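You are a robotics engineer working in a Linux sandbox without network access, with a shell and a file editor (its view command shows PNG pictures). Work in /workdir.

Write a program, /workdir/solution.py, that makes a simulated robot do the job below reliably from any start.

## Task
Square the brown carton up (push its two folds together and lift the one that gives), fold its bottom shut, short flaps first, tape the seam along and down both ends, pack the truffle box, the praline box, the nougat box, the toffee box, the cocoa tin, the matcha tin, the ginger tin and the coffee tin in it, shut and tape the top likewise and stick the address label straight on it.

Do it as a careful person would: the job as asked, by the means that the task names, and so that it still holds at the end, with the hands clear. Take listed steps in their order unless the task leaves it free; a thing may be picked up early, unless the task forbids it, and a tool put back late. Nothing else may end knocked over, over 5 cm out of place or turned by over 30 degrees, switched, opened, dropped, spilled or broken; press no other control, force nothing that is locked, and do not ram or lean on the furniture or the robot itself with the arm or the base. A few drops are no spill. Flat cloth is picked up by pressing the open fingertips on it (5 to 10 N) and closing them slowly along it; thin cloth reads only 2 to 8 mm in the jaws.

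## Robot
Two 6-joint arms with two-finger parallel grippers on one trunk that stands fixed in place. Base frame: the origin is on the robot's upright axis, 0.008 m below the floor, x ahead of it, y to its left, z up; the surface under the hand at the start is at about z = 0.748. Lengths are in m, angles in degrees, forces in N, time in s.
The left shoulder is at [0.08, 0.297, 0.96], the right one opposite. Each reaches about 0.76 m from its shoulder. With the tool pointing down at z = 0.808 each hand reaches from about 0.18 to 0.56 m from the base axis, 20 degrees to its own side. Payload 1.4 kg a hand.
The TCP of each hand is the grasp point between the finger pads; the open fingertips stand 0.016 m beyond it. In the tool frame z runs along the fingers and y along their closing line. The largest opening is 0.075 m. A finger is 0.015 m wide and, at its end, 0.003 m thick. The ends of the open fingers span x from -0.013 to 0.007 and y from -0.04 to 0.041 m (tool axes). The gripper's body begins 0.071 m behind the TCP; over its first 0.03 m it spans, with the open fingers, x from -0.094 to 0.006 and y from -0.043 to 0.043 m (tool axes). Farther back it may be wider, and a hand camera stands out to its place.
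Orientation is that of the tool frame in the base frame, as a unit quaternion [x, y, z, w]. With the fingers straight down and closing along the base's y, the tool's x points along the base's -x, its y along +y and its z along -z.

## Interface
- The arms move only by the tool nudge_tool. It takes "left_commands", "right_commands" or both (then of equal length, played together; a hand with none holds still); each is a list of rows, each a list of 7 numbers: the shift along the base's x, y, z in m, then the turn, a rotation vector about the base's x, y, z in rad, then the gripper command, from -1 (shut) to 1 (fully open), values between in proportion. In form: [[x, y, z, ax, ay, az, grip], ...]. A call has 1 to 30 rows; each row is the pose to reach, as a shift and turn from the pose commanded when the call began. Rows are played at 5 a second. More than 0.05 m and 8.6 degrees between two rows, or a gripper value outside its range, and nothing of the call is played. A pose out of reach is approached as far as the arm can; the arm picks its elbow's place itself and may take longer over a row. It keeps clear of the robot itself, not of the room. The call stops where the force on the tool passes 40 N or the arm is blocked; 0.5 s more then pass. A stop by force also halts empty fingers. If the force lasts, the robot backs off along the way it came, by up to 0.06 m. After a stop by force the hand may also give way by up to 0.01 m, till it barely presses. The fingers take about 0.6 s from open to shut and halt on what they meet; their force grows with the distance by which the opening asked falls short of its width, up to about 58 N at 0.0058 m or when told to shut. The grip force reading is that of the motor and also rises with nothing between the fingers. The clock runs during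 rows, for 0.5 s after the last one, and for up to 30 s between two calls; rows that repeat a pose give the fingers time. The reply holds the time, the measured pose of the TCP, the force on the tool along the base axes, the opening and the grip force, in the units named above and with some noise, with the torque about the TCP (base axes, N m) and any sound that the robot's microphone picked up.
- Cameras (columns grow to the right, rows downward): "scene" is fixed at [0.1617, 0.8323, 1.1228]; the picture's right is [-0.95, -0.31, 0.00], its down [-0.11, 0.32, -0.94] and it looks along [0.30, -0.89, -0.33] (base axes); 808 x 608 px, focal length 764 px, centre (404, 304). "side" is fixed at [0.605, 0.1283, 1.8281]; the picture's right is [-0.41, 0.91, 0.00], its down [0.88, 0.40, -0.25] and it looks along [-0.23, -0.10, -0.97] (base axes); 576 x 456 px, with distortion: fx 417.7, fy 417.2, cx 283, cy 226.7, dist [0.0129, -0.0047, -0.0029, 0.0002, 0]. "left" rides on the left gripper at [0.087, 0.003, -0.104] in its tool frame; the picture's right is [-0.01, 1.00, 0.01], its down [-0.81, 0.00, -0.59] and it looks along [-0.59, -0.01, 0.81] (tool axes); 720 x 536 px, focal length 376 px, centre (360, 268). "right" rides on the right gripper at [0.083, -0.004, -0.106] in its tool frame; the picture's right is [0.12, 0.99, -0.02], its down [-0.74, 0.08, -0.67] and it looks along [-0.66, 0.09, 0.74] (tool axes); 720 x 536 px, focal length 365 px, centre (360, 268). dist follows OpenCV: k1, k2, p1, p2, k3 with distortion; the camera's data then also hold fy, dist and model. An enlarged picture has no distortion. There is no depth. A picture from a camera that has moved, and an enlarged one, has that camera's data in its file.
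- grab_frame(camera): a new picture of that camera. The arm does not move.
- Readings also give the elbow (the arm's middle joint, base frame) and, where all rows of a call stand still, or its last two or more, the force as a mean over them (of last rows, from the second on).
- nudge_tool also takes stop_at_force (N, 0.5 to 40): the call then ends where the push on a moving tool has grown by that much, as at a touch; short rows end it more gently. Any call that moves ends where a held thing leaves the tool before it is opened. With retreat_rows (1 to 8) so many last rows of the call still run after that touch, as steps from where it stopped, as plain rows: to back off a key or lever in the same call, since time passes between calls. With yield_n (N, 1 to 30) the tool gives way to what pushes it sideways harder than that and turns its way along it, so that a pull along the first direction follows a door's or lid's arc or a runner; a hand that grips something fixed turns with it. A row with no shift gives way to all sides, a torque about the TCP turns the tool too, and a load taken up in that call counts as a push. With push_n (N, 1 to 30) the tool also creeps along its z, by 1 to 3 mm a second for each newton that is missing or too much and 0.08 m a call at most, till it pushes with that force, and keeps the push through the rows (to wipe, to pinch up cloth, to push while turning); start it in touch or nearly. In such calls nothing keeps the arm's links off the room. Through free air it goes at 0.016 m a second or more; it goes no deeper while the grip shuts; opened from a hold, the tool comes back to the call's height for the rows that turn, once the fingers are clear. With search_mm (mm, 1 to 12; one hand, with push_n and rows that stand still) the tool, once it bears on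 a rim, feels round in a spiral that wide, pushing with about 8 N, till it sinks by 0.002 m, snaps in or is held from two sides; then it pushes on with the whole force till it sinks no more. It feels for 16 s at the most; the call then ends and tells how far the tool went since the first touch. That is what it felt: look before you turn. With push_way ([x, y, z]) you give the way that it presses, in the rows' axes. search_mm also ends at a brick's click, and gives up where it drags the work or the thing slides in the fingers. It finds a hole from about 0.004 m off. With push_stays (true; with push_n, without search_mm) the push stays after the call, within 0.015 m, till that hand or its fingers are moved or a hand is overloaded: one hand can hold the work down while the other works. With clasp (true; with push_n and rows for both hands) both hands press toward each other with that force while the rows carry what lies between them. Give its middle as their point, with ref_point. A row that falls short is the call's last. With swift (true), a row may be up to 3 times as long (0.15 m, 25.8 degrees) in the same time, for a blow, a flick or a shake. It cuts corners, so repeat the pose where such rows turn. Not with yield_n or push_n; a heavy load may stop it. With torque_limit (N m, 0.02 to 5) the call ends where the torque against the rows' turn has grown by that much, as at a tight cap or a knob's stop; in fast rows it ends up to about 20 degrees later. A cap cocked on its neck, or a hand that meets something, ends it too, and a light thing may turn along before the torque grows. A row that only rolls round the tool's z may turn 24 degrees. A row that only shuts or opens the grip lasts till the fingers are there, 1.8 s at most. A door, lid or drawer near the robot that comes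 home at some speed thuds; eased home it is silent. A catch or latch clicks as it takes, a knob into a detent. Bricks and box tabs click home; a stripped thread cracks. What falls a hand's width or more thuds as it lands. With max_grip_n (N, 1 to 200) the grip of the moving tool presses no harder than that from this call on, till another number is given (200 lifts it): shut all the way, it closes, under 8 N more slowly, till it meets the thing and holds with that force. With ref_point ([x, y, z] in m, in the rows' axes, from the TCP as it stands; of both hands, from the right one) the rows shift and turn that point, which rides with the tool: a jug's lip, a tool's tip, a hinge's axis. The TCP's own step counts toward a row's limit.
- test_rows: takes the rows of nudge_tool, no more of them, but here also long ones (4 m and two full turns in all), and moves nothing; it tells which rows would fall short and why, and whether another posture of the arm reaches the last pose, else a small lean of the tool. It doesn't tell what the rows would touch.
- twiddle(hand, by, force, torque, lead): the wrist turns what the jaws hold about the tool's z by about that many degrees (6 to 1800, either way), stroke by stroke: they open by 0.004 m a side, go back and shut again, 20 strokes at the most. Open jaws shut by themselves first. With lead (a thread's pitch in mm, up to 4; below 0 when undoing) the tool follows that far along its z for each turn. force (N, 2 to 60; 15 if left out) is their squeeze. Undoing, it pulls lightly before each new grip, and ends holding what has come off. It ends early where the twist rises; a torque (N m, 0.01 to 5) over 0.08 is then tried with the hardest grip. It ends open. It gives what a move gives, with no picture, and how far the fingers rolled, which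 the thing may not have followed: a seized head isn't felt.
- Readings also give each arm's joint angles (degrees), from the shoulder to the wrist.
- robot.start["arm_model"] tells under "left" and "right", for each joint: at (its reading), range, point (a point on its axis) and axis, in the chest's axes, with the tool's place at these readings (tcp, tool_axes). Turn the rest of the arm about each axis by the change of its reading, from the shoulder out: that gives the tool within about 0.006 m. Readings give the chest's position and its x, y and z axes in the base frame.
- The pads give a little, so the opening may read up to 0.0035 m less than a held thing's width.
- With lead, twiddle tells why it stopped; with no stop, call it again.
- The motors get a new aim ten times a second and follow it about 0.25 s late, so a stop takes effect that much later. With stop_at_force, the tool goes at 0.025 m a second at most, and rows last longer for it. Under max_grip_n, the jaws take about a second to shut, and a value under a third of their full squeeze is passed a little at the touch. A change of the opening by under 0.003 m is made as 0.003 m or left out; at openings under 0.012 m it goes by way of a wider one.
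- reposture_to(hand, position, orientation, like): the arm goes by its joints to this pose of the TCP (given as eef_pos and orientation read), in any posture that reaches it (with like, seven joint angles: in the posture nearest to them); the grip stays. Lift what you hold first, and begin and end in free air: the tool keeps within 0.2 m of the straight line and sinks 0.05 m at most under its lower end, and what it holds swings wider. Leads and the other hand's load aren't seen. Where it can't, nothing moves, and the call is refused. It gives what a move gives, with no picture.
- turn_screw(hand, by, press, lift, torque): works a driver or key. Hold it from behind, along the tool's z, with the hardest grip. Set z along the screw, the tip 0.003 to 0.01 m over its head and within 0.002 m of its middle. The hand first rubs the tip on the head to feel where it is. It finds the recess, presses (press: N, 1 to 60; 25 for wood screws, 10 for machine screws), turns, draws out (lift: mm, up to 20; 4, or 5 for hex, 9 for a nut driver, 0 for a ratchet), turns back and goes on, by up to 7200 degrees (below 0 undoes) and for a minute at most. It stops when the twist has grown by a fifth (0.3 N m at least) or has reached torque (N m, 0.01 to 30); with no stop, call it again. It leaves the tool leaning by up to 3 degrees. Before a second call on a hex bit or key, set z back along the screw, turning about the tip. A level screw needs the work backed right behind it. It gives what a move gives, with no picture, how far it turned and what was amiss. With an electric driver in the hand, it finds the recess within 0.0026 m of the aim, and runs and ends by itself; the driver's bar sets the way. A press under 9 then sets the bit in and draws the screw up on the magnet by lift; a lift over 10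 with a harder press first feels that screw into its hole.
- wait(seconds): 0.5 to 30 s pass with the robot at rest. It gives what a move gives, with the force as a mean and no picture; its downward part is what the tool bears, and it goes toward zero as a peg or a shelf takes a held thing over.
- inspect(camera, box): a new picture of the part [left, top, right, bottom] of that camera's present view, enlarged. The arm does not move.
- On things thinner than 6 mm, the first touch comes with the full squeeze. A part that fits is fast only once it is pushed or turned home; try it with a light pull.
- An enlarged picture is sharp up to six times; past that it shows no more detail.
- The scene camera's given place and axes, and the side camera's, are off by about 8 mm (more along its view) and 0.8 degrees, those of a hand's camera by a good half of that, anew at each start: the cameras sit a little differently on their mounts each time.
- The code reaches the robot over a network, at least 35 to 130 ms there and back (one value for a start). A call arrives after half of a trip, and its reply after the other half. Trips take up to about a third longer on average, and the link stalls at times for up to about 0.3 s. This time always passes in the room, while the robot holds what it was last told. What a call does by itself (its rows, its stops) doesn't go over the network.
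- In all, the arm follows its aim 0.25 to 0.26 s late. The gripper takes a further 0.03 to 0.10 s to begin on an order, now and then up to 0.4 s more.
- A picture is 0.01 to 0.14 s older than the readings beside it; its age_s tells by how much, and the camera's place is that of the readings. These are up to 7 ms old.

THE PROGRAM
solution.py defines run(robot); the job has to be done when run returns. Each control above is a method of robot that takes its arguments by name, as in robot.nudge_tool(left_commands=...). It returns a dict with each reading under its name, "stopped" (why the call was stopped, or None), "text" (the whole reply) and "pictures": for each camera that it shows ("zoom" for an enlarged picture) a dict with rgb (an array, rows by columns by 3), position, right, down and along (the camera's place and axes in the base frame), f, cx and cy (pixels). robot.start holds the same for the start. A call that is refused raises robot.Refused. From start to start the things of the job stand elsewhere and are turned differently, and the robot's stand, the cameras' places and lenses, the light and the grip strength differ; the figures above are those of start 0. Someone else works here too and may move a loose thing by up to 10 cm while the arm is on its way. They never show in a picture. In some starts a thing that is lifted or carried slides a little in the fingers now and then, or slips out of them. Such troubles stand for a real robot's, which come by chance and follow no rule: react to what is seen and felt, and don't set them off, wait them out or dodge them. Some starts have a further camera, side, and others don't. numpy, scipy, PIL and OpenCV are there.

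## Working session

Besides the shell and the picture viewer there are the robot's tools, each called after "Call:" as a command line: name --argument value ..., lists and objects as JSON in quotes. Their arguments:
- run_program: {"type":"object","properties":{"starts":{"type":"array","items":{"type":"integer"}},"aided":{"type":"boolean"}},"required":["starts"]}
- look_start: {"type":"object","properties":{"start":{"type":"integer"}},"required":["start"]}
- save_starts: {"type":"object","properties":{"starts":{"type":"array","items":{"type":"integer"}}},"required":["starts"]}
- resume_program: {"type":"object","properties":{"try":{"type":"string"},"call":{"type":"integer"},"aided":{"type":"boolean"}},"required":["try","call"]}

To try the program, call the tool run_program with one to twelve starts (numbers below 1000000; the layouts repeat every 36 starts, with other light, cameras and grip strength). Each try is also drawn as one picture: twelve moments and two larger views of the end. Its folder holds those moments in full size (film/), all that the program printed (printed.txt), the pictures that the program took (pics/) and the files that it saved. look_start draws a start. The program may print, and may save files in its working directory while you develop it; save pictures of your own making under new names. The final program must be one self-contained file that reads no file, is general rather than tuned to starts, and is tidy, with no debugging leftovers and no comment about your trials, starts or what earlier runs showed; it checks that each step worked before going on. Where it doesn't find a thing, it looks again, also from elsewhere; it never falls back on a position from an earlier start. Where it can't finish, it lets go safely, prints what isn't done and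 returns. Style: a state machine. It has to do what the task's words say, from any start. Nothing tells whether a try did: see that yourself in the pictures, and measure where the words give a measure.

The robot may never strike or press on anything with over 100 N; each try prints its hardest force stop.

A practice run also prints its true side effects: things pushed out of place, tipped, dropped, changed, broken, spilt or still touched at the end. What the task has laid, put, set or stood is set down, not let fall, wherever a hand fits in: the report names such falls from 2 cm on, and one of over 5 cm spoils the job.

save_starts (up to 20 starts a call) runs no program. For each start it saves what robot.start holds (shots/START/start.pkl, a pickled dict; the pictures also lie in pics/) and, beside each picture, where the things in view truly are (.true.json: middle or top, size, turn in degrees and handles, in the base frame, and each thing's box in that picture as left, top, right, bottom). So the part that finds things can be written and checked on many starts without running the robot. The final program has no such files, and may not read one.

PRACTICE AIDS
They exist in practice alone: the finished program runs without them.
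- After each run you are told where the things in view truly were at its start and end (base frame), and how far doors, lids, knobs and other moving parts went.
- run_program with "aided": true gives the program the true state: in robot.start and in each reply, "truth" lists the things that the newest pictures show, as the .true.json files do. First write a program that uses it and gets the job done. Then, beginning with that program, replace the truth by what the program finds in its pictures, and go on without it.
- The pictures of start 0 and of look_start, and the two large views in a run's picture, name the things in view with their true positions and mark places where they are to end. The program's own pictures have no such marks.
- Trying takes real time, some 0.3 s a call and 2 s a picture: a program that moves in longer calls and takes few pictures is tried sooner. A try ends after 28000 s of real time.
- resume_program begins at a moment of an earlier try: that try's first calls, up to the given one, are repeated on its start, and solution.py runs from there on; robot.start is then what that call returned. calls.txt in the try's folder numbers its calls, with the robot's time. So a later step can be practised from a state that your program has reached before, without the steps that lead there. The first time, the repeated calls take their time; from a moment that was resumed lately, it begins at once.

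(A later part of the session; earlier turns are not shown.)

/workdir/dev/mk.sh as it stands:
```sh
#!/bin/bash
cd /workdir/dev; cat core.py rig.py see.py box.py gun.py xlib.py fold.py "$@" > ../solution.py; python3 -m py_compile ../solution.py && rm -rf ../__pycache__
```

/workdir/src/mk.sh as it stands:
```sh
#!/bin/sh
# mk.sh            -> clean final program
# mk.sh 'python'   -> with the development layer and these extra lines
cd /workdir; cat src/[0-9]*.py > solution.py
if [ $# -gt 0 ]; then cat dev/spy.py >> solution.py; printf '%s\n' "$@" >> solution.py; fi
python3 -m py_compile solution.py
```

```bash
cd /workdir && src/mk.sh "def UNTIL(job): return sum(job.failures.values())>8 or job.n>1700" && cp solution.py /tmp/sol_100.py && cat dev/spy.py && cat src/91_job.py
```

```text
# ================================================================ development layer
import glob, io, os, pickle, time, traceback
np.set_printoptions(precision=3, suppress=True, linewidth=170)


def dumps(x):
    class P(pickle.Pickler):
        def persistent_id(s, o):
            if isinstance(o, type) and globals().get(o.__name__) is o and o.__name__ != 'Counter':
                return o.__name__
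            if isinstance(o, Colour):
                return next((k for k in ('BROWN', 'RED', 'AMBER', 'NAVY', 'DARK', 'WHITE', 'CREAM') if globals()[k] is o), None)
    f = io.BytesIO(); P(f, 4).dump(x); return f.getvalue()


def load(path):
    class U(pickle.Unpickler):
        def persistent_load(s, k): return globals()[k]
    return U(open(path, 'rb')).load()


shout = print
if '__file__' not in globals() or 'dev' not in __file__:
    def print(*a, **k): shout(*a, file=open('log.txt', 'a'))


def mm(v): return '(' + ','.join('%.0f' % (k * 1e3) for k in v) + ')'


Thing.upset = False


class Spy(Job):
    LOUD, doubts = (), 0

    def __init__(s, robot):
        s.n, s.truth, s.G, s.t, s.cpu = 0, {}, Pose(), 0, time.process_time()
        s.note(robot.start)
        super().__init__(robot)

    def note(s, r):
        s.t = r.get('time', s.t)
        s.truth.update({t['name']: dict(t, n=s.n) for t in r.get('truth') or []})

    def call(s, name, **k):
        s.n += 1
        r = super().call(name, **k); s.note(r)
        if name == 'nudge_tool':
            s.extra += [l for l in r['text'].split('\n') if not (l.startswith(('left_', 'right_', 'chest', 'time', 'stops so far')) or 'joints allow' in l)]
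            open('truths.pkl', 'ab').write(pickle.dumps((s.n, s.truth, [(a.q, a.width, a.force, a.nominal.solve(Pose(a.command.p + k[a.name + '_commands'][-1][:3], Rotation.from_rotvec(k[a.name + '_commands'][-1][3:6]).as_matrix() @ a.command.R))[0] + a.errors[:6] if a.name + '_commands' in k else None, a.bias) for a in s.arms])))
        return r

    def play(s, rows, **k):
        s.extra = []
        stopped = super().play(rows, **k)
        who = [f.name for f in traceback.extract_stack()[:-1] if f.name not in ('play', 'go', 'call', 'follow', 'move', 'approach')][-2:]
        line = '#%d %.0fs %s ' % (s.n, s.t, '.'.join(who)) + ' '.join(
            '%s%s e%s F%s w%.0f' % (a.name[0], mm(a.pose @ a.aim.at - Z * (s.table.z if s.table else 0)), mm(-a.lag()), mm(a.force / 1e3), a.width * 1e3)
            for a in rows) + ' | ' + s.carton_truth() + (' !! %s %s' % (stopped or '', s.extra) if s.extra or stopped else '')
        open('trace.txt', 'a').write(line + '\n')
        if stopped or any('rip' not in e for e in s.extra): print('  !!', s.n, '.'.join(who), stopped, [e[:90] for e in s.extra])
        return stopped

    def true_carton(s):
        T, c = s.truth, s.carton
        if c is None or 'brown carton back wall' not in T: return None
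        middle = s.G @ ((vec(*T['brown carton']['centre']) + T['brown carton back wall']['centre']) / 2)
        flaps = [t for k, t in T.items() if k.endswith('flap')]
        yaw = c.pose.yaw + wrap(T['brown carton']['yaw'] + s.G.yaw - c.pose.yaw, 180)
        c = c.placed(vec(*middle[:2], s.table.z), yaw, c.lying)
        near = {k: min(flaps, key=lambda t: norm(s.G @ vec(*t['pivot']) - c.hinge(k)[0].p)) for k in c.folds}
        return middle, yaw, T['brown carton']['tilt'], T['brown carton left wall']['now'], {k: t['now'] for k, t in near.items()}, near

    def carton_truth(s):
        try:
            middle, yaw, tilt, corner, folds, _ = s.true_carton()
            return 'T%s y%.0f t%.0f c%.0f f%s' % (mm(middle - Z * s.table.z), yaw, tilt, corner, '/'.join('%.0f' % f for f in folds.values())) + '?' * (s.n - min(s.truth[k]['n'] for k in ('brown carton', 'brown carton back wall', 'brown carton left wall')) > 3)
        except Exception:
            return ''

    def look(s, arm=None):
        view = super().look(arm); view.name = '%d%s' % (s.n, arm.name[0] if arm else 's')
        d = dict(view.__dict__, rgb=cv2.imencode('.png', view.rgb, [cv2.IMWRITE_PNG_COMPRESSION, 1])[1], arm=arm and arm.name)
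        os.makedirs('v', exist_ok=True); open('v/%s.pkl' % view.name, 'wb').write(dumps((d, s.truth)))
        return view

    def calibrate(s):
        views = super().calibrate()
        t = s.truth.get('brown carton')
        if t:
            s.G = flat(s.carton.foot, s.carton.pose.yaw) @ flat((vec(*t['centre']) + s.truth['brown carton back wall']['centre']) / 2 * (1, 1, 0) + Z * t['foot_top_z'][0], t['yaw']).inv()
            print('gauge', mm(s.G @ s.carton.foot - s.carton.foot), '%.1f' % s.G.yaw)
        return views

    def true_pose(s, thing):
        t = s.truth.get({'tape gun': 'red tape gun', 'label feeder': 'address label'}.get(thing.name, thing.name))
        return t and flat(s.G @ vec(*t['centre']), t.get('yaw', 0) + s.G.yaw + 90 * (thing is s.feeder))

    def compare(s, thing, limit=0):
        t = s.true_pose(thing)
        if t and thing.pose:
            d, a = (thing.pose.p - t.p)[:2], 0 if isinstance(thing, Tin) else wrap(thing.pose.yaw - t.yaw, 90 if isinstance(thing, Box) else 360)
            if norm(d) > limit or abs(a) > limit * 1e3: print('  #%d %s off %s %.0f' % (s.n, thing.name, mm(d), a))

    def find(s, thing, views):
        r = super().find(thing, views)
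        s.compare(thing, .008) if r else print('  not found', thing.name)
        return r

    def confirm(s, thing, arm):
        try: return super().confirm(thing, arm)
        finally: s.compare(thing, .004)

    def fit_carton(s, views, guess, *a):
        r = super().fit_carton(views, guess, *a)
        open('fits.pkl', 'ab').write(dumps(([v.name for v in views], guess, s.table.z, s.G, s.truth, s.state)))
        s.fitted = max(getattr(s, 'fitted', (0, 0, 0)), (s.n, *r[:2]), key=lambda k: k[:2])
        return r

    def seen(s, tag):
        _, share, c = s.fitted
        print('  #%d %s %.2f %s y%.0f %s c%.0f f%s | %s' % (s.n, tag, share, mm(c.middle - Z * s.table.z), c.pose.yaw, 'LY' if c.lying else 'UP', c.corner,
                                                          '/'.join('%.0f' % f for f in c.folds.values()), s.carton_truth()))

    def see_carton(s, *others):
        try: return super().see_carton(*others)
        finally: s.seen('see')

    def confirm_carton(s, *a):
        try: return super().confirm_carton(*a)
        except Trouble:
            s.seen('CONF'); raise

    def see_roller(s):
        r = super().see_roller(); print('  #%d slip' % s.n, mm(s.right.grip @ r - Gun.ROLLER)); return r

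    def bare_spots(s):
        r = super().bare_spots(); print('  #%d bare %d facing %.2f' % (s.n, r, unit(s.right.pose @ s.mounts[s.right].p - s.carton.hinge('right')[0].p) @ s.carton.pose.R[:, 0])); return r

    def course(s):
        print('  places', [mm(p.foot[:2]) + '%.0f' % p.pose.yaw for p in s.places]); return super().course()

    def step(s):
        was = s.state
        super().step(); s.keep()
        print('= %s -> %s #%d %.0fs cpu%.0f' % (was, s.state, s.n, s.t, time.process_time() - s.cpu), flush=True)
        if UNTIL(s): s.state = None

    def keep(s):
        robot, s.robot = s.robot, None
        open('s%d.pkl' % s.n, 'wb').write(dumps(s)); s.robot = robot
        open('index.txt', 'a').write('%d %.2f %.4f %.4f\n' % (s.n, s.t, *s.left.read_pose.p[:2]))


def resumed(robot):
    r = robot.start
    for path in sorted(glob.glob('/workdir/runs/*/index.txt'), reverse=True):
        for l in open(path):
            n, t, x, y = map(float, l.split())
            if abs(t - r["time"]) < 25 and abs(x - r["left_eef_pos"][0]) + abs(y - r["left_eef_pos"][1]) < .03 and n in np.atleast_1d(RESUME):
                job = load(os.path.dirname(path) + '/s%d.pkl' % n); job.robot, job.cpu = robot, time.process_time(); job.note(r); job.heard = []
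                for a in job.arms:
                    was = a.read_pose; a.read(r)
                    if norm(was.p - a.read_pose.p) > .003: a.restart(); a.adrift = True
                print('resumed', path[14:-10], n)
                return job
    raise Exception('no state %s %s' % (r['time'], r['left_eef_pos']))


def run(robot):
    job = resumed(robot) if robot.start['time'] > 1 else Spy(robot)
    HOOK(job)
    job.run()
    shout('done', job.done, dict(job.failures), job.n)


def HOOK(job): pass
def UNTIL(job): return False
RESUME = 0


# ---------------------------------------------------------------- the job

class Job(Worker):
    """The state machine. Each state does one step, or finds it done, and names the next state."""
    STEPS = ('squaring the carton', 'folding its bottom', 'taping its bottom', 'packing the goods', 'folding its top',
             'taping its top', 'sticking the label on')
    WAY_OUT = {'give_up': 'clear_hands', 'return_gun': 'clear_hands', 'clear_hands': None}

    def __init__(self, robot):
        super().__init__(robot)
        self.state, self.done, self.visits, self.failures = 'survey', 0, Counter(), Counter()
        self.resume, self.given_up, self.creased, self.jams = None, False, {}, 0

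    @property
    def stage(self):
        """What visits and failures are counted by."""
        return self.state, self.done, sum(good.packed for good in self.goods)

    def care(self, usual):
        """1 for the usual number of visits to a state, and less as it has to make do."""
        return np.interp(self.visits[self.stage], (usual, usual + 6), (1, .1))

    def observe(self):
        likely, self.likely = self.likely, []
        return self.see_carton(*likely)

    @property
    def place(self):
        """Where the carton is to stand for the step at hand."""
        return self.places[np.clip(self.done - 2, 0, 2)]

    def set_right(self, fitness):
        """Slide the carton back to its place if it has strayed too far. Tells whether it had."""
        strayed = fitness(self.carton) < .35 * fitness(self.place)
        if strayed:
            self.slide(self.carton.placed(self.place.foot, self.place.pose.yaw))
            self.observe()
        return strayed

    def survey(self):
        views = self.calibrate()
        missing = [thing for thing in [self.card, self.feeder, self.gun, *self.goods] if not self.find(thing, views)]
        for thing in missing:
            arm = self.left if isinstance(thing, Good) else self.right
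            if thing is not self.card:
                self.search(thing, arm, self.carton.foot + vec(.05, arm.side * .33, 0))
        return 'prepare'

    def prepare(self):
        """While the carton lies flat, put the gun and the goods out of the way of the work."""
        self.places = [self.work_place(Carton(closed=closed), packing) for closed, packing in ((False, False), (True, True), (True, False))]
        zone = self.course()
        self.reserved = np.vstack([zone, zone_of(*self.places, wider=.06)])
        if self.make_room(zone):
            return 'prepare'
        if not self.gun_turned:
            self.turn_gun(zone)
        return 'square'

    def square(self):
        carton = self.observe()
        if not carton.lying or carton.corner > 45:
            return 'stand'
        self.open_up(1.25 + .15 * min(self.failures[self.stage], 2))
        return 'square'

    def stand(self):
        """Bring the carton upright and square to where it can be shut."""
        carton, care = self.carton, self.care(4)
        if carton.lying and carton.corner < 45:
            return 'square'
        square = not carton.lying and abs(carton.corner - 90) < 10 - 4 * care
        if square and self.fit_for_shutting(carton) > .5 * care * self.fit_for_shutting(self.place):
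            self.done, self.creased, self.jams = max(self.done, 1), {}, 0
            return 'fold'
        if carton.lying or carton.closed or not self.true_up(self.place):
            self.carry_toward(self.place, care)
        self.observe()
        return 'stand'

    def proud_flap(self):
        """The short flap that may be in the long ones' way: one that could not be squeezed home, after jams each in turn."""
        ends = sorted(ENDS, key=lambda side: -self.creased.get(side, 0))
        doubtful = self.jams or self.creased.get(ends[0], 0) > PROUD
        return ends[self.jams // 2 % 2] if doubtful and self.failures[self.stage] < 3 else None

    def fold(self):
        carton = self.carton
        if carton.lying:
            return 'stand'
        if self.set_right(self.fit_for_shutting):
            return 'fold'
        standing = [side for side, fold in carton.folds.items() if fold < (45 if side in ENDS else 36)]
        fresh = [side for side in ENDS if side not in self.creased and max(carton.folds[long] for long in SIDES) < 10]
        if standing and standing[0] in ENDS:
            self.bend(standing[0])
        elif fresh:
            self.creased[fresh[0]] = self.crease(fresh[0], .012 if carton.closed or self.jams else .017)
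        elif not standing:
            self.done = 5 if carton.closed else 2
            return 'tape'
        else:
            return self.fold_long(*standing)
        self.observe()
        return 'fold'

    def fold_long(self, side, second=None):
        """If a long flap of the empty carton jams, the short ones are first squeezed once more."""
        self.bend(side, second and self.proud_flap())
        if self.observe().folds[side] < 36:
            self.creased, self.jams = self.creased if self.carton.closed or self.jams else {}, self.jams + 1
        return 'fold'

    def tape(self):
        if self.set_right(self.fit_for_taping):
            return 'tape'
        self.make_room(zone_of(taping_plan().best(self.right, self.carton.pose, self.fixed())))
        if self.gun_step(self.gun.pose, True).merit <= 0:
            self.turn_gun()
        self.take_gun(True)
        self.roll_tape(.01 + .002 * self.failures[self.stage])
        self.lay_gun(self.gun.pose)
        return 'check_tape'

    def check_tape(self):
        carton = self.observe()
        if min(carton.folds[side] for side in SIDES) < 78:
            return 'fold'
        if self.bare_spots():
            print('The tape is missing in places.')
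            if self.visits[self.stage] < 3 + self.failures[('tape', *self.stage[1:])]:
                return 'tape'
        self.done = 6 if carton.closed else 3
        return 'label' if carton.closed else 'gather'

    def gather(self):
        """Fetch the far goods while the carton is not in the arm's way."""
        far = [good for good in self.by_distance(self.goods) if norm((good.pose.p - self.left.chain.base)[:2]) > .52]
        if not far or self.visits[self.stage] > 18 or self.failures[self.stage] > 3:
            return 'turn_over'
        self.shift_good(far[0], zone_of(self.place, wider=.02))
        return 'gather'

    def turn_over(self):
        if self.observe().closed:
            return 'set_up'
        self.tip_over(self.place)
        return 'turn_over'

    def set_up(self):
        """Bring the carton, open end up, to where it can be packed."""
        care = self.care(3)
        if not self.carton.lying and self.fit_for_packing(self.carton) > .65 * care * self.fit_for_packing(self.place):
            return 'pack'
        self.carry_toward(self.place, care)
        self.observe()
        return 'set_up'

    def pack(self):
        waiting = [good for good in self.goods if not good.packed]
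        if not waiting:
            self.observe()
            self.done = 4
            return 'stand'
        place = PLACES[-len(waiting)]
        goods = self.by_distance(good for good in waiting if isinstance(good, place[0]))
        merits = {tilt: self.packing(self.carton, place, tilt).merit for tilt in tilts(place)}
        if max(merits.values()) <= 0:
            return 'set_up'
        for beside in PLACES[:-len(waiting)] if self.blocked[place] else ():
            if beside[:2] == (Box, place[1]):
                aims = self.enter(beside, max(merits, key=merits.get), 0)
                self.thread(aims[:4])
                self.shove(aims)
        choices = [(merit, (good, tilt)) for tilt, merit in merits.items() if merit > .6 * max(merits.values())
                   for good in goods if not good.lying]
        choice = pick_best(choices, lambda choice, least: self.picking(*choice, OFF_MIDDLE, least=max(least, .3)).merit)
        if choice:
            self.stow(choice[0], place, choice[1])
        else:
            self.shift_good(goods[0])
        return 'pack'

    def label(self):
        merit, *how = self.labelling(self.observe())
        if merit < (.72 if self.visits[self.stage] < 3 else .1) and not self.right.held:
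            goal = self.sliding_goal(self.carton, lambda goal, least: self.labelling(goal, least / .6)[0] * .6, 2)
            if self.labelling(goal)[0] > merit * 1.2:
                self.slide(goal)
                return 'label'
        check(how, 'the hands cannot bring the label to the carton')
        self.stick_label(*how)
        carton, label = self.observe(), Label('label')
        check(label.refine(self.views, carton.pose @ how[3]), 'the label is not on the carton')
        if abs(wrap(label.pose.yaw - carton.pose.yaw, 180)) > 8:
            print('The label is stuck on askew.')
        self.done = 7
        return 'return_gun'

    @property
    def gun_is_back(self):
        home = self.gun_home
        return not home or not self.right.held and norm(self.gun.pose.p - home.p) < .04 and angle(self.gun.pose.R, home.R) < 23

    def return_gun(self):
        if self.gun_is_back:
            return 'clear_hands'
        pose, merit = self.home_for_gun(self.carton)
        if not self.right.held and self.gun_step(self.gun.pose, False).merit <= 0:
            self.turn_gun()
        elif merit > .3:
            if not self.right.held:
                self.take_gun(False)
            self.lay_gun(pose)
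            self.confirm(self.gun, self.right)
        else:
            self.slide(self.sliding_goal(self.observe(), lambda goal, _: self.home_for_gun(goal)[1] * 1.5))
            self.observe()
        return 'return_gun'

    def clear_hands(self):
        self.travel({arm: raised(arm, arm.side * 30) for arm in self.arms if not arm.held}, self.blocks(), Arm.FULL)
        return None

    def draw_back(self):
        """After a trouble: take all force off, let go of what is not carried, and raise the hands."""
        for arm in self.arms:
            arm.relax()
            arm.aim, arm.busy = Aim(arm.pose), False
            if arm.held and arm.width < arm.held.WIDTHS[0]:
                arm.held.upset, arm.held = True, None
        self.go({arm: arm.aim.exerting(opening=None if arm.held else min(arm.width + .02, Arm.FULL)) for arm in self.arms}, hold=2)
        for arm in self.arms:
            start, other = arm.aim.pose, self.other(arm).balls()
            least = min(gap_between(arm.balls(), other)[0] - .005, -.005)
            way = list(takewhile(lambda pose: arm.reach(pose) > 0 and gap_between(arm.balls(arm.solve(pose)[0]), other)[0] > least, (
                start.back(.02 * (not arm.held)) + Z * z for z in np.linspace(0, max(TABLE_ABOUT + .22 - start.p[2], .05), 9))))
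            if way:
                self.go({arm: way}, speed=.07)
        return 'take_stock' if self.table and not self.given_up else self.resume

    def take_stock(self):
        if self.left.held:
            self.set_good_aside()
        self.observe()
        if self.right.held is self.gun:
            self.lay_gun(self.gun.pose)
        return self.resume

    def give_up(self):
        """Put down whatever the hands hold."""
        if self.left.held:
            self.set_good_aside()
        if self.right.held is self.gun:
            self.lay_gun(self.gun.pose)
        return 'return_gun' if self.table else None

    def step(self):
        """Do one state. One that fails is taken up again; one that keeps failing leads to the way out."""
        state, stage = self.state, self.stage
        self.visits[stage] += 1
        try:
            check(self.visits[stage] < 30, 'there is no headway')
            self.state = getattr(self, state)()
        except (Trouble, ValueError, ArithmeticError, cv2.error) as trouble:
            print(f'{state}: {trouble}')
            self.failures[stage] += 1
            if state not in ('draw_back', 'take_stock'):
                self.resume = 'check_tape' if state == 'tape' else state
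            if self.failures[stage] > 5:
                self.resume, self.given_up = self.resume and self.WAY_OUT.get(self.resume, 'give_up'), True
            self.state = self.resume if state == 'draw_back' else 'draw_back'

    def run(self):
        while self.state:
            self.step()
        left = self.STEPS[self.done:] + ('putting the tape gun back',) * (not self.gun_is_back)
        print('Not done: ' + ', '.join(left) + '.' if left else 'The carton is packed, taped and labelled.')


def run(robot):
    Job(robot).run()
```

Call:
run_program --starts '[36,37,38,39,40,41,45,47,50,51]' --aided true

```text
start 36: the program crashed; ended at 542 s after 324 calls; force stops 0; side effects: order carton back bottom is still touched; order carton front bottom is still touched; order gun is still touched; picture: runs/100_start36/film.png
truly, at the start (base frame, m): brown carton middle [0.387, 0.045, 0.749], turned -89.0 degrees; truffle box middle [0.423, 0.256, 0.766], turned -152.0 degrees; brown carton inside top [0.343, 0.044, 0.831], turned -89.0 degrees; praline box middle [0.329, 0.382, 0.766], turned 79.0 degrees; nougat box middle [0.602, 0.26, 0.766], turned 83.0 degrees; toffee box middle [0.51, 0.197, 0.766], turned -107.0 degrees; cocoa tin middle [0.322, 0.272, 0.766], turned 84.0 degrees; matcha tin middle [0.476, 0.336, 0.766], turned -6.0 degrees; ginger tin middle [0.392, 0.38, 0.766], turned 173.0 degrees; coffee tin middle [0.311, 0.206, 0.766], turned 79.0 degrees; address label middle [0.366, -0.559, 0.823], turned -68.0 degrees; brown carton front bottom flap middle [0.296, 0.043, 0.749], turned to 0.0 degrees (shut 90.0, open 0.0); brown carton back bottom flap middle [0.3, -0.117, 0.759], turned to 0.0 degrees (shut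 90.0, open 0.0); brown carton left bottom flap middle [0.299, 0.078, 0.756], turned to 0.0 degrees (shut 90.0, open 0.0); brown carton right bottom flap middle [0.305, -0.152, 0.752], turned to -0.0 degrees (shut 90.0, open 0.0); brown carton back wall middle [0.391, -0.115, 0.759], turned to 178.0 degrees (shut 90.0, open 0.0)
truly, at the end (base frame, m): truffle box middle [0.36, 0.473, 0.766], turned -151.0 degrees; brown carton inside top [0.437, -0.106, 0.924], turned 138.0 degrees; praline box middle [0.329, 0.382, 0.766], turned 79.0 degrees; nougat box middle [0.609, 0.278, 0.766], turned 83.0 degrees; toffee box middle [0.256, 0.472, 0.766], turned -125.0 degrees; cocoa tin middle [0.318, 0.277, 0.766], turned 87.0 degrees; matcha tin middle [0.476, 0.336, 0.766], turned -6.0 degrees; ginger tin middle [0.392, 0.38, 0.766], turned 173.0 degrees; coffee tin middle [0.45, 0.447, 0.766], turned 98.0 degrees; address label middle [0.366, -0.559, 0.823], turned -68.0 degrees; brown carton right bottom flap middle [0.377, -0.053, 0.926], turned to 90.0 degrees (shut 90.0, open 0.0); red tape gun middle [0.61, -0.257, 1.013], turned 141.0 degrees; brown carton right wall middle [0.348, -0.025, 0.879], turned to 87.6 degrees (shut 90.0, open 0.0); brown carton back bottom flap middle [0.405, -0.132, 0.93], turned to 90.3 degrees (shut 90.0, open 0.0); brown carton front bottom flap middle [0.465, -0.075, 0.93], turned to 89.9 degrees (shut 90.0, open 0.0); brown carton back wall middle [0.378, -0.162, 0.879], turned to 92.4 degrees (shut 90.0, open 0.0)
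truly, parts that move: brown carton front bottom flap turns from 90 (shut) to 0 (open) degrees: 0 at the start, 0 to 90.4 on the way, 89.9 at the end; brown carton back bottom flap turns from 90 (shut) to 0 (open) degrees: 0 at the start, -13.3 to 90.3 on the way, 90.3 at the end; brown carton left bottom flap turns from 90 (shut) to 0 (open) degrees: 0 at the start, -0.1 to 159.8 on the way, 93.6 at the end; brown carton right bottom flap turns from 90 (shut) to 0 (open) degrees: -0 at the start, -0 to 153.3 on the way, 90 at the end; brown carton back wall turns from 90 (shut) to 0 (open) degrees: 178 at the start, 86.1 to 178 on the way, 92.4 at the end; brown carton right wall turns from 90 (shut) to 0 (open) degrees: 2 at the start, 2 to 127.7 on the way, 87.6 at the end; brown carton back top flap turns from 90 (shut) to 0 (open) degrees: 0 at the start, 0 to 0.1 on the way, 0.1 at the end; brown carton right top flap turns from 90 (shut) to 0 (open) degrees: -0 at the start, -0 to 0.2 on the way, 0.2 at the end
Traceback (most recent call last):
  File "solution.py", line 3023, in run
    job.run()
    ~~~~~~~^^
  File "solution.py", line 2842, in run
    self.step()
    ~~~~~~~~~^^
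  File "solution.py", line 2995, in step
    super().step(); s.keep()
    ~~~~~~~~~~~~^^
  File "solution.py", line 2830, in step
    self.state = getattr(self, state)()
                 ~~~~~~~~~~~~~~~~~~~~^^
  File "solution.py", line 2687, in tape
    self.roll_tape(.01 + .002 * self.failures[self.stage])
    ~~~~~~~~~~~~~~^^^^^^^^^^^^^^^^^^^^^^^^^^^^^^^^^^^^^^^^
  File "solution.py", line 2368, in roll_tape
    self.shut_flaps(hold)
    ~~~~~~~~~~~~~~~^^^^^^
  File "solution.py", line 2355, in shut_flaps
    shut = self.confirm_carton(within=.02)
TypeError: Spy.confirm_carton() got an unexpected keyword argument 'within'

start 37: the program crashed; ended at 474 s after 297 calls; force stops 0; side effects: order carton back bottom is still touched; order carton front bottom is still touched; order gun is still touched; picture: runs/100_start37/film.png
truly, at the start (base frame, m): brown carton middle [0.449, 0.033, 0.741], turned -77.0 degrees; truffle box middle [0.644, 0.073, 0.757], turned 122.0 degrees; brown carton inside top [0.406, 0.023, 0.823], turned -77.0 degrees; praline box middle [0.416, 0.324, 0.757], turned 47.0 degrees; nougat box middle [0.547, 0.418, 0.757], turned -84.0 degrees; toffee box middle [0.671, 0.206, 0.757], turned -5.0 degrees; cocoa tin middle [0.755, 0.239, 0.758], turned -164.0 degrees; matcha tin middle [0.541, 0.311, 0.758], turned -94.0 degrees; ginger tin middle [0.357, 0.407, 0.758], turned -153.0 degrees; coffee tin middle [0.512, 0.193, 0.758], turned 143.0 degrees; address label middle [0.443, -0.511, 0.814], turned -115.0 degrees; brown carton front bottom flap middle [0.36, 0.013, 0.741], turned to 0.0 degrees (shut 90.0, open 0.0); brown carton left bottom flap middle [0.356, 0.048, 0.748], turned to 0.0 degrees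 (shut 90.0, open 0.0); brown carton back bottom flap middle [0.395, -0.143, 0.751], turned to 0.0 degrees (shut 90.0, open 0.0); brown carton right bottom flap middle [0.407, -0.177, 0.744], turned to -0.0 degrees (shut 90.0, open 0.0); brown carton left wall middle [0.442, 0.067, 0.748], turned to 2.0 degrees (shut 90.0, open 0.0)
truly, at the end (base frame, m): brown carton middle [0.396, -0.195, 0.871], turned -47.0 degrees; truffle box middle [0.644, 0.073, 0.757], turned 122.0 degrees; brown carton inside top [0.455, -0.139, 0.915], turned -47.0 degrees; praline box middle [0.416, 0.324, 0.757], turned 47.0 degrees; nougat box middle [0.547, 0.418, 0.757], turned -84.0 degrees; toffee box middle [0.671, 0.206, 0.757], turned -5.0 degrees; cocoa tin middle [0.755, 0.239, 0.758], turned -164.0 degrees; matcha tin middle [0.541, 0.311, 0.758], turned -94.0 degrees; ginger tin middle [0.357, 0.407, 0.758], turned -153.0 degrees; coffee tin middle [0.383, 0.494, 0.758], turned 176.0 degrees; address label middle [0.443, -0.511, 0.814], turned -115.0 degrees; brown carton left bottom flap middle [0.404, -0.083, 0.917], turned to 91.1 degrees (shut 90.0, open 0.0); red tape gun middle [0.614, -0.313, 0.995], turned 125.0 degrees; brown carton left wall middle [0.376, -0.053, 0.871], turned to 90.1 degrees (shut 90.0, open 0.0); brown carton back bottom flap middle [0.485, -0.11, 0.922], turned to 89.6 degrees (shut 90.0, open 0.0); brown carton front bottom flap middle [0.425, -0.167, 0.921], turned to 90.4 degrees (shut 90.0, open 0.0)
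truly, parts that move: brown carton front bottom flap turns from 90 (shut) to 0 (open) degrees: 0 at the start, -0.1 to 90.4 on the way, 90.4 at the end; brown carton left bottom flap turns from 90 (shut) to 0 (open) degrees: 0 at the start, -0.1 to 157.2 on the way, 91.1 at the end; brown carton back bottom flap turns from 90 (shut) to 0 (open) degrees: 0 at the start, -12.9 to 90.4 on the way, 89.6 at the end; brown carton right bottom flap turns from 90 (shut) to 0 (open) degrees: -0 at the start, -0.5 to 160 on the way, 93.8 at the end; brown carton left wall turns from 90 (shut) to 0 (open) degrees: 2 at the start, 2 to 129.6 on the way, 90.1 at the end; brown carton back wall turns from 90 (shut) to 0 (open) degrees: 178 at the start, 87 to 178 on the way, 92.4 at the end; brown carton right wall turns from 90 (shut) to 0 (open) degrees: 2 at the start, 2 to 134.5 on the way, 90.2 at the end; brown carton left top flap turns from 90 (shut) to 0 (open) degrees: 0 at the start, -0.1 to 0 on the way, -0.1 at the end
Traceback (most recent call last):
  File "solution.py", line 3023, in run
    job.run()
    ~~~~~~~^^
  File "solution.py", line 2842, in run
    self.step()
    ~~~~~~~~~^^
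  File "solution.py", line 2995, in step
    super().step(); s.keep()
    ~~~~~~~~~~~~^^
  File "solution.py", line 2830, in step
    self.state = getattr(self, state)()
                 ~~~~~~~~~~~~~~~~~~~~^^
  File "solution.py", line 2687, in tape
    self.roll_tape(.01 + .002 * self.failures[self.stage])
    ~~~~~~~~~~~~~~^^^^^^^^^^^^^^^^^^^^^^^^^^^^^^^^^^^^^^^^
  File "solution.py", line 2368, in roll_tape
    self.shut_flaps(hold)
    ~~~~~~~~~~~~~~~^^^^^^
  File "solution.py", line 2355, in shut_flaps
    shut = self.confirm_carton(within=.02)
TypeError: Spy.confirm_carton() got an unexpected keyword argument 'within'

start 38: the program crashed; ended at 439 s after 263 calls; force stops 0; side effects: order carton back bottom is still touched; order carton front bottom is still touched; order gun is still touched; picture: runs/100_start38/film.png
truly, at the start (base frame, m): brown carton middle [0.457, 0.132, 0.733], turned -83.0 degrees; truffle box middle [0.674, 0.479, 0.749], turned -23.0 degrees; brown carton inside top [0.413, 0.126, 0.814], turned -83.0 degrees; praline box middle [0.463, 0.288, 0.749], turned -113.0 degrees; nougat box middle [0.532, 0.505, 0.749], turned -26.0 degrees; toffee box middle [0.516, 0.361, 0.749], turned 90.0 degrees; cocoa tin middle [0.671, 0.202, 0.749], turned 92.0 degrees; matcha tin middle [0.431, 0.429, 0.749], turned -12.0 degrees; ginger tin middle [0.613, 0.378, 0.749], turned 166.0 degrees; coffee tin middle [0.773, 0.273, 0.749], turned 63.0 degrees; address label middle [0.428, -0.443, 0.806], turned -114.0 degrees; brown carton back bottom flap middle [0.387, -0.038, 0.742], turned to 0.0 degrees (shut 90.0, open 0.0); brown carton front bottom flap middle [0.367, 0.12, 0.733], turned to 0.0 degrees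 (shut 90.0, open 0.0); brown carton left bottom flap middle [0.366, 0.156, 0.739], turned to 0.0 degrees (shut 90.0, open 0.0); brown carton back wall middle [0.478, -0.026, 0.742], turned to 178.0 degrees (shut 90.0, open 0.0); brown carton left wall middle [0.453, 0.167, 0.739], turned to 2.0 degrees (shut 90.0, open 0.0)
truly, at the end (base frame, m): brown carton middle [0.548, -0.059, 0.862], turned 134.0 degrees; truffle box middle [0.674, 0.479, 0.749], turned -23.0 degrees; brown carton inside top [0.489, -0.116, 0.907], turned 134.0 degrees; praline box middle [0.413, 0.514, 0.749], turned -149.0 degrees; nougat box middle [0.532, 0.505, 0.749], turned -26.0 degrees; toffee box middle [0.516, 0.361, 0.749], turned 90.0 degrees; cocoa tin middle [0.671, 0.202, 0.749], turned 92.0 degrees; matcha tin middle [0.431, 0.429, 0.749], turned -12.0 degrees; ginger tin middle [0.613, 0.378, 0.749], turned 166.0 degrees; coffee tin middle [0.773, 0.273, 0.749], turned 63.0 degrees; address label middle [0.428, -0.443, 0.806], turned -114.0 degrees; brown carton right bottom flap middle [0.433, -0.06, 0.909], turned to 90.7 degrees (shut 90.0, open 0.0); red tape gun middle [0.648, -0.288, 0.994], turned 124.0 degrees; brown carton right wall middle [0.406, -0.03, 0.862], turned to 87.6 degrees (shut 90.0, open 0.0); brown carton back bottom flap middle [0.455, -0.14, 0.913], turned to 90.3 degrees (shut 90.0, open 0.0); brown carton front bottom flap middle [0.519, -0.087, 0.913], turned to 90.3 degrees (shut 90.0, open 0.0)
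truly, parts that move: brown carton back bottom flap turns from 90 (shut) to 0 (open) degrees: 0 at the start, -15.9 to 90.3 on the way, 90.3 at the end; brown carton front bottom flap turns from 90 (shut) to 0 (open) degrees: 0 at the start, 0 to 90.4 on the way, 90.3 at the end; brown carton left bottom flap turns from 90 (shut) to 0 (open) degrees: 0 at the start, -0.6 to 162.3 on the way, 92.7 at the end; brown carton back wall turns from 90 (shut) to 0 (open) degrees: 178 at the start, 88.1 to 178 on the way, 92.4 at the end; brown carton left wall turns from 90 (shut) to 0 (open) degrees: 2 at the start, 2 to 135 on the way, 87.6 at the end; brown carton back top flap turns from 90 (shut) to 0 (open) degrees: 0 at the start, 0 to 0.1 on the way, 0.1 at the end; brown carton right bottom flap turns from 90 (shut) to 0 (open) degrees: -0 at the start, -0.1 to 156 on the way, 90.7 at the end; brown carton right wall turns from 90 (shut) to 0 (open) degrees: 2 at the start, 2 to 128.8 on the way, 87.6 at the end
Traceback (most recent call last):
  File "solution.py", line 3023, in run
    job.run()
    ~~~~~~~^^
  File "solution.py", line 2842, in run
    self.step()
    ~~~~~~~~~^^
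  File "solution.py", line 2995, in step
    super().step(); s.keep()
    ~~~~~~~~~~~~^^
  File "solution.py", line 2830, in step
    self.state = getattr(self, state)()
                 ~~~~~~~~~~~~~~~~~~~~^^
  File "solution.py", line 2687, in tape
    self.roll_tape(.01 + .002 * self.failures[self.stage])
    ~~~~~~~~~~~~~~^^^^^^^^^^^^^^^^^^^^^^^^^^^^^^^^^^^^^^^^
  File "solution.py", line 2368, in roll_tape
    self.shut_flaps(hold)
    ~~~~~~~~~~~~~~~^^^^^^
  File "solution.py", line 2355, in shut_flaps
    shut = self.confirm_carton(within=.02)
TypeError: Spy.confirm_carton() got an unexpected keyword argument 'within'

start 39: the program crashed; ended at 450 s after 289 calls; force stops 0; side effects: order carton back bottom is still touched; order carton front bottom is still touched; order gun is still touched; picture: runs/100_start39/film.png
truly, at the start (base frame, m): brown carton middle [0.409, 0.085, 0.734], turned -81.0 degrees; truffle box middle [0.626, 0.345, 0.75], turned 70.0 degrees; brown carton inside top [0.365, 0.078, 0.816], turned -81.0 degrees; praline box middle [0.269, 0.316, 0.75], turned 162.0 degrees; nougat box middle [0.471, 0.382, 0.75], turned 169.0 degrees; toffee box middle [0.553, 0.255, 0.75], turned 14.0 degrees; cocoa tin middle [0.37, 0.435, 0.751], turned -123.0 degrees; matcha tin middle [0.364, 0.245, 0.751], turned -71.0 degrees; ginger tin middle [0.467, 0.528, 0.751], turned 21.0 degrees; coffee tin middle [0.461, 0.279, 0.751], turned 153.0 degrees; address label middle [0.402, -0.404, 0.808], turned -118.0 degrees; brown carton front bottom flap middle [0.319, 0.07, 0.734], turned to 0.0 degrees (shut 90.0, open 0.0); brown carton left bottom flap middle [0.317, 0.106, 0.741], turned to 0.0 degrees (shut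 90.0, open 0.0); brown carton back bottom flap middle [0.344, -0.087, 0.744], turned to 0.0 degrees (shut 90.0, open 0.0); brown carton right bottom flap middle [0.354, -0.121, 0.737], turned to -0.0 degrees (shut 90.0, open 0.0); brown carton left wall middle [0.403, 0.12, 0.741], turned to 2.0 degrees (shut 90.0, open 0.0)
truly, at the end (base frame, m): brown carton middle [0.489, -0.08, 0.864], turned 140.0 degrees; truffle box middle [0.626, 0.345, 0.75], turned 70.0 degrees; brown carton inside top [0.436, -0.142, 0.909], turned 140.0 degrees; praline box middle [0.269, 0.316, 0.75], turned 162.0 degrees; nougat box middle [0.471, 0.382, 0.75], turned 169.0 degrees; toffee box middle [0.555, 0.263, 0.75], turned 7.0 degrees; cocoa tin middle [0.37, 0.435, 0.751], turned -123.0 degrees; matcha tin middle [0.297, 0.542, 0.751], turned -29.0 degrees; ginger tin middle [0.467, 0.528, 0.751], turned 21.0 degrees; coffee tin middle [0.28, 0.455, 0.751], turned -175.0 degrees; address label middle [0.402, -0.404, 0.808], turned -118.0 degrees; brown carton right bottom flap middle [0.374, -0.092, 0.91], turned to 90.5 degrees (shut 90.0, open 0.0); red tape gun middle [0.615, -0.29, 0.991], turned 122.0 degrees; brown carton right wall middle [0.344, -0.065, 0.864], turned to 87.6 degrees (shut 90.0, open 0.0); brown carton back bottom flap middle [0.404, -0.169, 0.914], turned to 90.3 degrees (shut 90.0, open 0.0); brown carton front bottom flap middle [0.462, -0.111, 0.914], turned to 90.3 degrees (shut 90.0, open 0.0)
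truly, parts that move: brown carton front bottom flap turns from 90 (shut) to 0 (open) degrees: 0 at the start, 0 to 90.4 on the way, 90.3 at the end; brown carton left bottom flap turns from 90 (shut) to 0 (open) degrees: 0 at the start, 0 to 161 on the way, 92.8 at the end; brown carton back bottom flap turns from 90 (shut) to 0 (open) degrees: 0 at the start, -19.3 to 90.3 on the way, 90.3 at the end; brown carton right bottom flap turns from 90 (shut) to 0 (open) degrees: -0 at the start, -0.1 to 154.4 on the way, 90.5 at the end; brown carton left wall turns from 90 (shut) to 0 (open) degrees: 2 at the start, 2 to 135 on the way, 87.6 at the end; brown carton back wall turns from 90 (shut) to 0 (open) degrees: 178 at the start, 89.1 to 178 on the way, 92.4 at the end; brown carton left top flap turns from 90 (shut) to 0 (open) degrees: 0 at the start, -0.6 to 0 on the way, -0.6 at the end; brown carton front top flap turns from 90 (shut) to 0 (open) degrees: 0 at the start, 0 to 0 on the way, 0 at the end
Traceback (most recent call last):
  File "solution.py", line 3023, in run
    job.run()
    ~~~~~~~^^
  File "solution.py", line 2842, in run
    self.step()
    ~~~~~~~~~^^
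  File "solution.py", line 2995, in step
    super().step(); s.keep()
    ~~~~~~~~~~~~^^
  File "solution.py", line 2830, in step
    self.state = getattr(self, state)()
                 ~~~~~~~~~~~~~~~~~~~~^^
  File "solution.py", line 2687, in tape
    self.roll_tape(.01 + .002 * self.failures[self.stage])
    ~~~~~~~~~~~~~~^^^^^^^^^^^^^^^^^^^^^^^^^^^^^^^^^^^^^^^^
  File "solution.py", line 2368, in roll_tape
    self.shut_flaps(hold)
    ~~~~~~~~~~~~~~~^^^^^^
  File "solution.py", line 2355, in shut_flaps
    shut = self.confirm_carton(within=.02)
TypeError: Spy.confirm_carton() got an unexpected keyword argument 'within'

start 40: the program crashed; ended at 549 s after 332 calls; force stops 0; side effects: order carton back bottom is still touched; order carton front bottom is still touched; order gun is still touched; picture: runs/100_start40/film.png
truly, at the start (base frame, m): brown carton middle [0.301, 0.094, 0.746], turned -84.0 degrees; truffle box middle [0.481, 0.352, 0.762], turned -178.0 degrees; brown carton inside top [0.256, 0.089, 0.828], turned -84.0 degrees; praline box middle [0.505, 0.199, 0.762], turned -62.0 degrees; nougat box middle [0.338, 0.275, 0.762], turned -19.0 degrees; toffee box middle [0.587, 0.025, 0.762], turned 1.0 degrees; cocoa tin middle [0.219, 0.486, 0.763], turned -165.0 degrees; matcha tin middle [0.244, 0.326, 0.763], turned 145.0 degrees; ginger tin middle [0.319, 0.452, 0.763], turned -37.0 degrees; coffee tin middle [0.584, 0.222, 0.763], turned 26.0 degrees; address label middle [0.561, -0.49, 0.819], turned -95.0 degrees; brown carton back wall middle [0.318, -0.065, 0.756], turned to 178.0 degrees (shut 90.0, open 0.0); brown carton back bottom flap middle [0.227, -0.075, 0.756], turned to 0.0 degrees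 (shut 90.0, open 0.0); brown carton front bottom flap middle [0.21, 0.084, 0.746], turned to 0.0 degrees (shut 90.0, open 0.0); brown carton left wall middle [0.297, 0.129, 0.753], turned to 2.0 degrees (shut 90.0, open 0.0); brown carton left bottom flap middle [0.21, 0.12, 0.753], turned to 0.0 degrees (shut 90.0, open 0.0)
truly, at the end (base frame, m): brown carton middle [0.523, -0.089, 0.876], turned 135.0 degrees; truffle box middle [0.541, 0.286, 0.762], turned -161.0 degrees; brown carton inside top [0.464, -0.147, 0.92], turned 135.0 degrees; praline box middle [0.38, 0.515, 0.762], turned -56.0 degrees; nougat box middle [0.405, 0.424, 0.762], turned -70.0 degrees; toffee box middle [0.473, 0.466, 0.762], turned 21.0 degrees; cocoa tin middle [0.219, 0.486, 0.763], turned -165.0 degrees; matcha tin middle [0.244, 0.326, 0.763], turned 145.0 degrees; ginger tin middle [0.319, 0.452, 0.763], turned -37.0 degrees; coffee tin middle [0.287, 0.51, 0.763], turned 101.0 degrees; address label middle [0.561, -0.49, 0.819], turned -95.0 degrees; brown carton right bottom flap middle [0.408, -0.091, 0.922], turned to 90.2 degrees (shut 90.0, open 0.0); red tape gun middle [0.626, -0.314, 1.005], turned 131.0 degrees; brown carton right wall middle [0.38, -0.061, 0.876], turned to 87.6 degrees (shut 90.0, open 0.0); brown carton back bottom flap middle [0.431, -0.171, 0.926], turned to 90.3 degrees (shut 90.0, open 0.0); brown carton front bottom flap middle [0.494, -0.118, 0.926], turned to 90.3 degrees (shut 90.0, open 0.0)
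truly, parts that move: brown carton back wall turns from 90 (shut) to 0 (open) degrees: 178 at the start, 86.9 to 178 on the way, 92.4 at the end; brown carton back bottom flap turns from 90 (shut) to 0 (open) degrees: 0 at the start, -19 to 90.3 on the way, 90.3 at the end; brown carton front bottom flap turns from 90 (shut) to 0 (open) degrees: 0 at the start, -0.1 to 90.3 on the way, 90.3 at the end; brown carton left wall turns from 90 (shut) to 0 (open) degrees: 2 at the start, 2 to 135 on the way, 87.6 at the end; brown carton left bottom flap turns from 90 (shut) to 0 (open) degrees: 0 at the start, -0.6 to 158.6 on the way, 91.8 at the end; brown carton back top flap turns from 90 (shut) to 0 (open) degrees: 0 at the start, 0 to 0 on the way, 0 at the end; brown carton left top flap turns from 90 (shut) to 0 (open) degrees: 0 at the start, -0.7 to 0 on the way, -0.5 at the end; brown carton front top flap turns from 90 (shut) to 0 (open) degrees: 0 at the start, 0 to 0 on the way, 0 at the end
Traceback (most recent call last):
  File "solution.py", line 3023, in run
    job.run()
    ~~~~~~~^^
  File "solution.py", line 2842, in run
    self.step()
    ~~~~~~~~~^^
  File "solution.py", line 2995, in step
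    super().step(); s.keep()
    ~~~~~~~~~~~~^^
  File "solution.py", line 2830, in step
    self.state = getattr(self, state)()
                 ~~~~~~~~~~~~~~~~~~~~^^
  File "solution.py", line 2687, in tape
    self.roll_tape(.01 + .002 * self.failures[self.stage])
    ~~~~~~~~~~~~~~^^^^^^^^^^^^^^^^^^^^^^^^^^^^^^^^^^^^^^^^
  File "solution.py", line 2368, in roll_tape
    self.shut_flaps(hold)
    ~~~~~~~~~~~~~~~^^^^^^
  File "solution.py", line 2355, in shut_flaps
    shut = self.confirm_carton(within=.02)
TypeError: Spy.confirm_carton() got an unexpected keyword argument 'within'

start 41: the program crashed; ended at 481 s after 292 calls; force stops 0; side effects: order carton back bottom is still touched; order carton front bottom is still touched; order gun is still touched; picture: runs/100_start41/film.png
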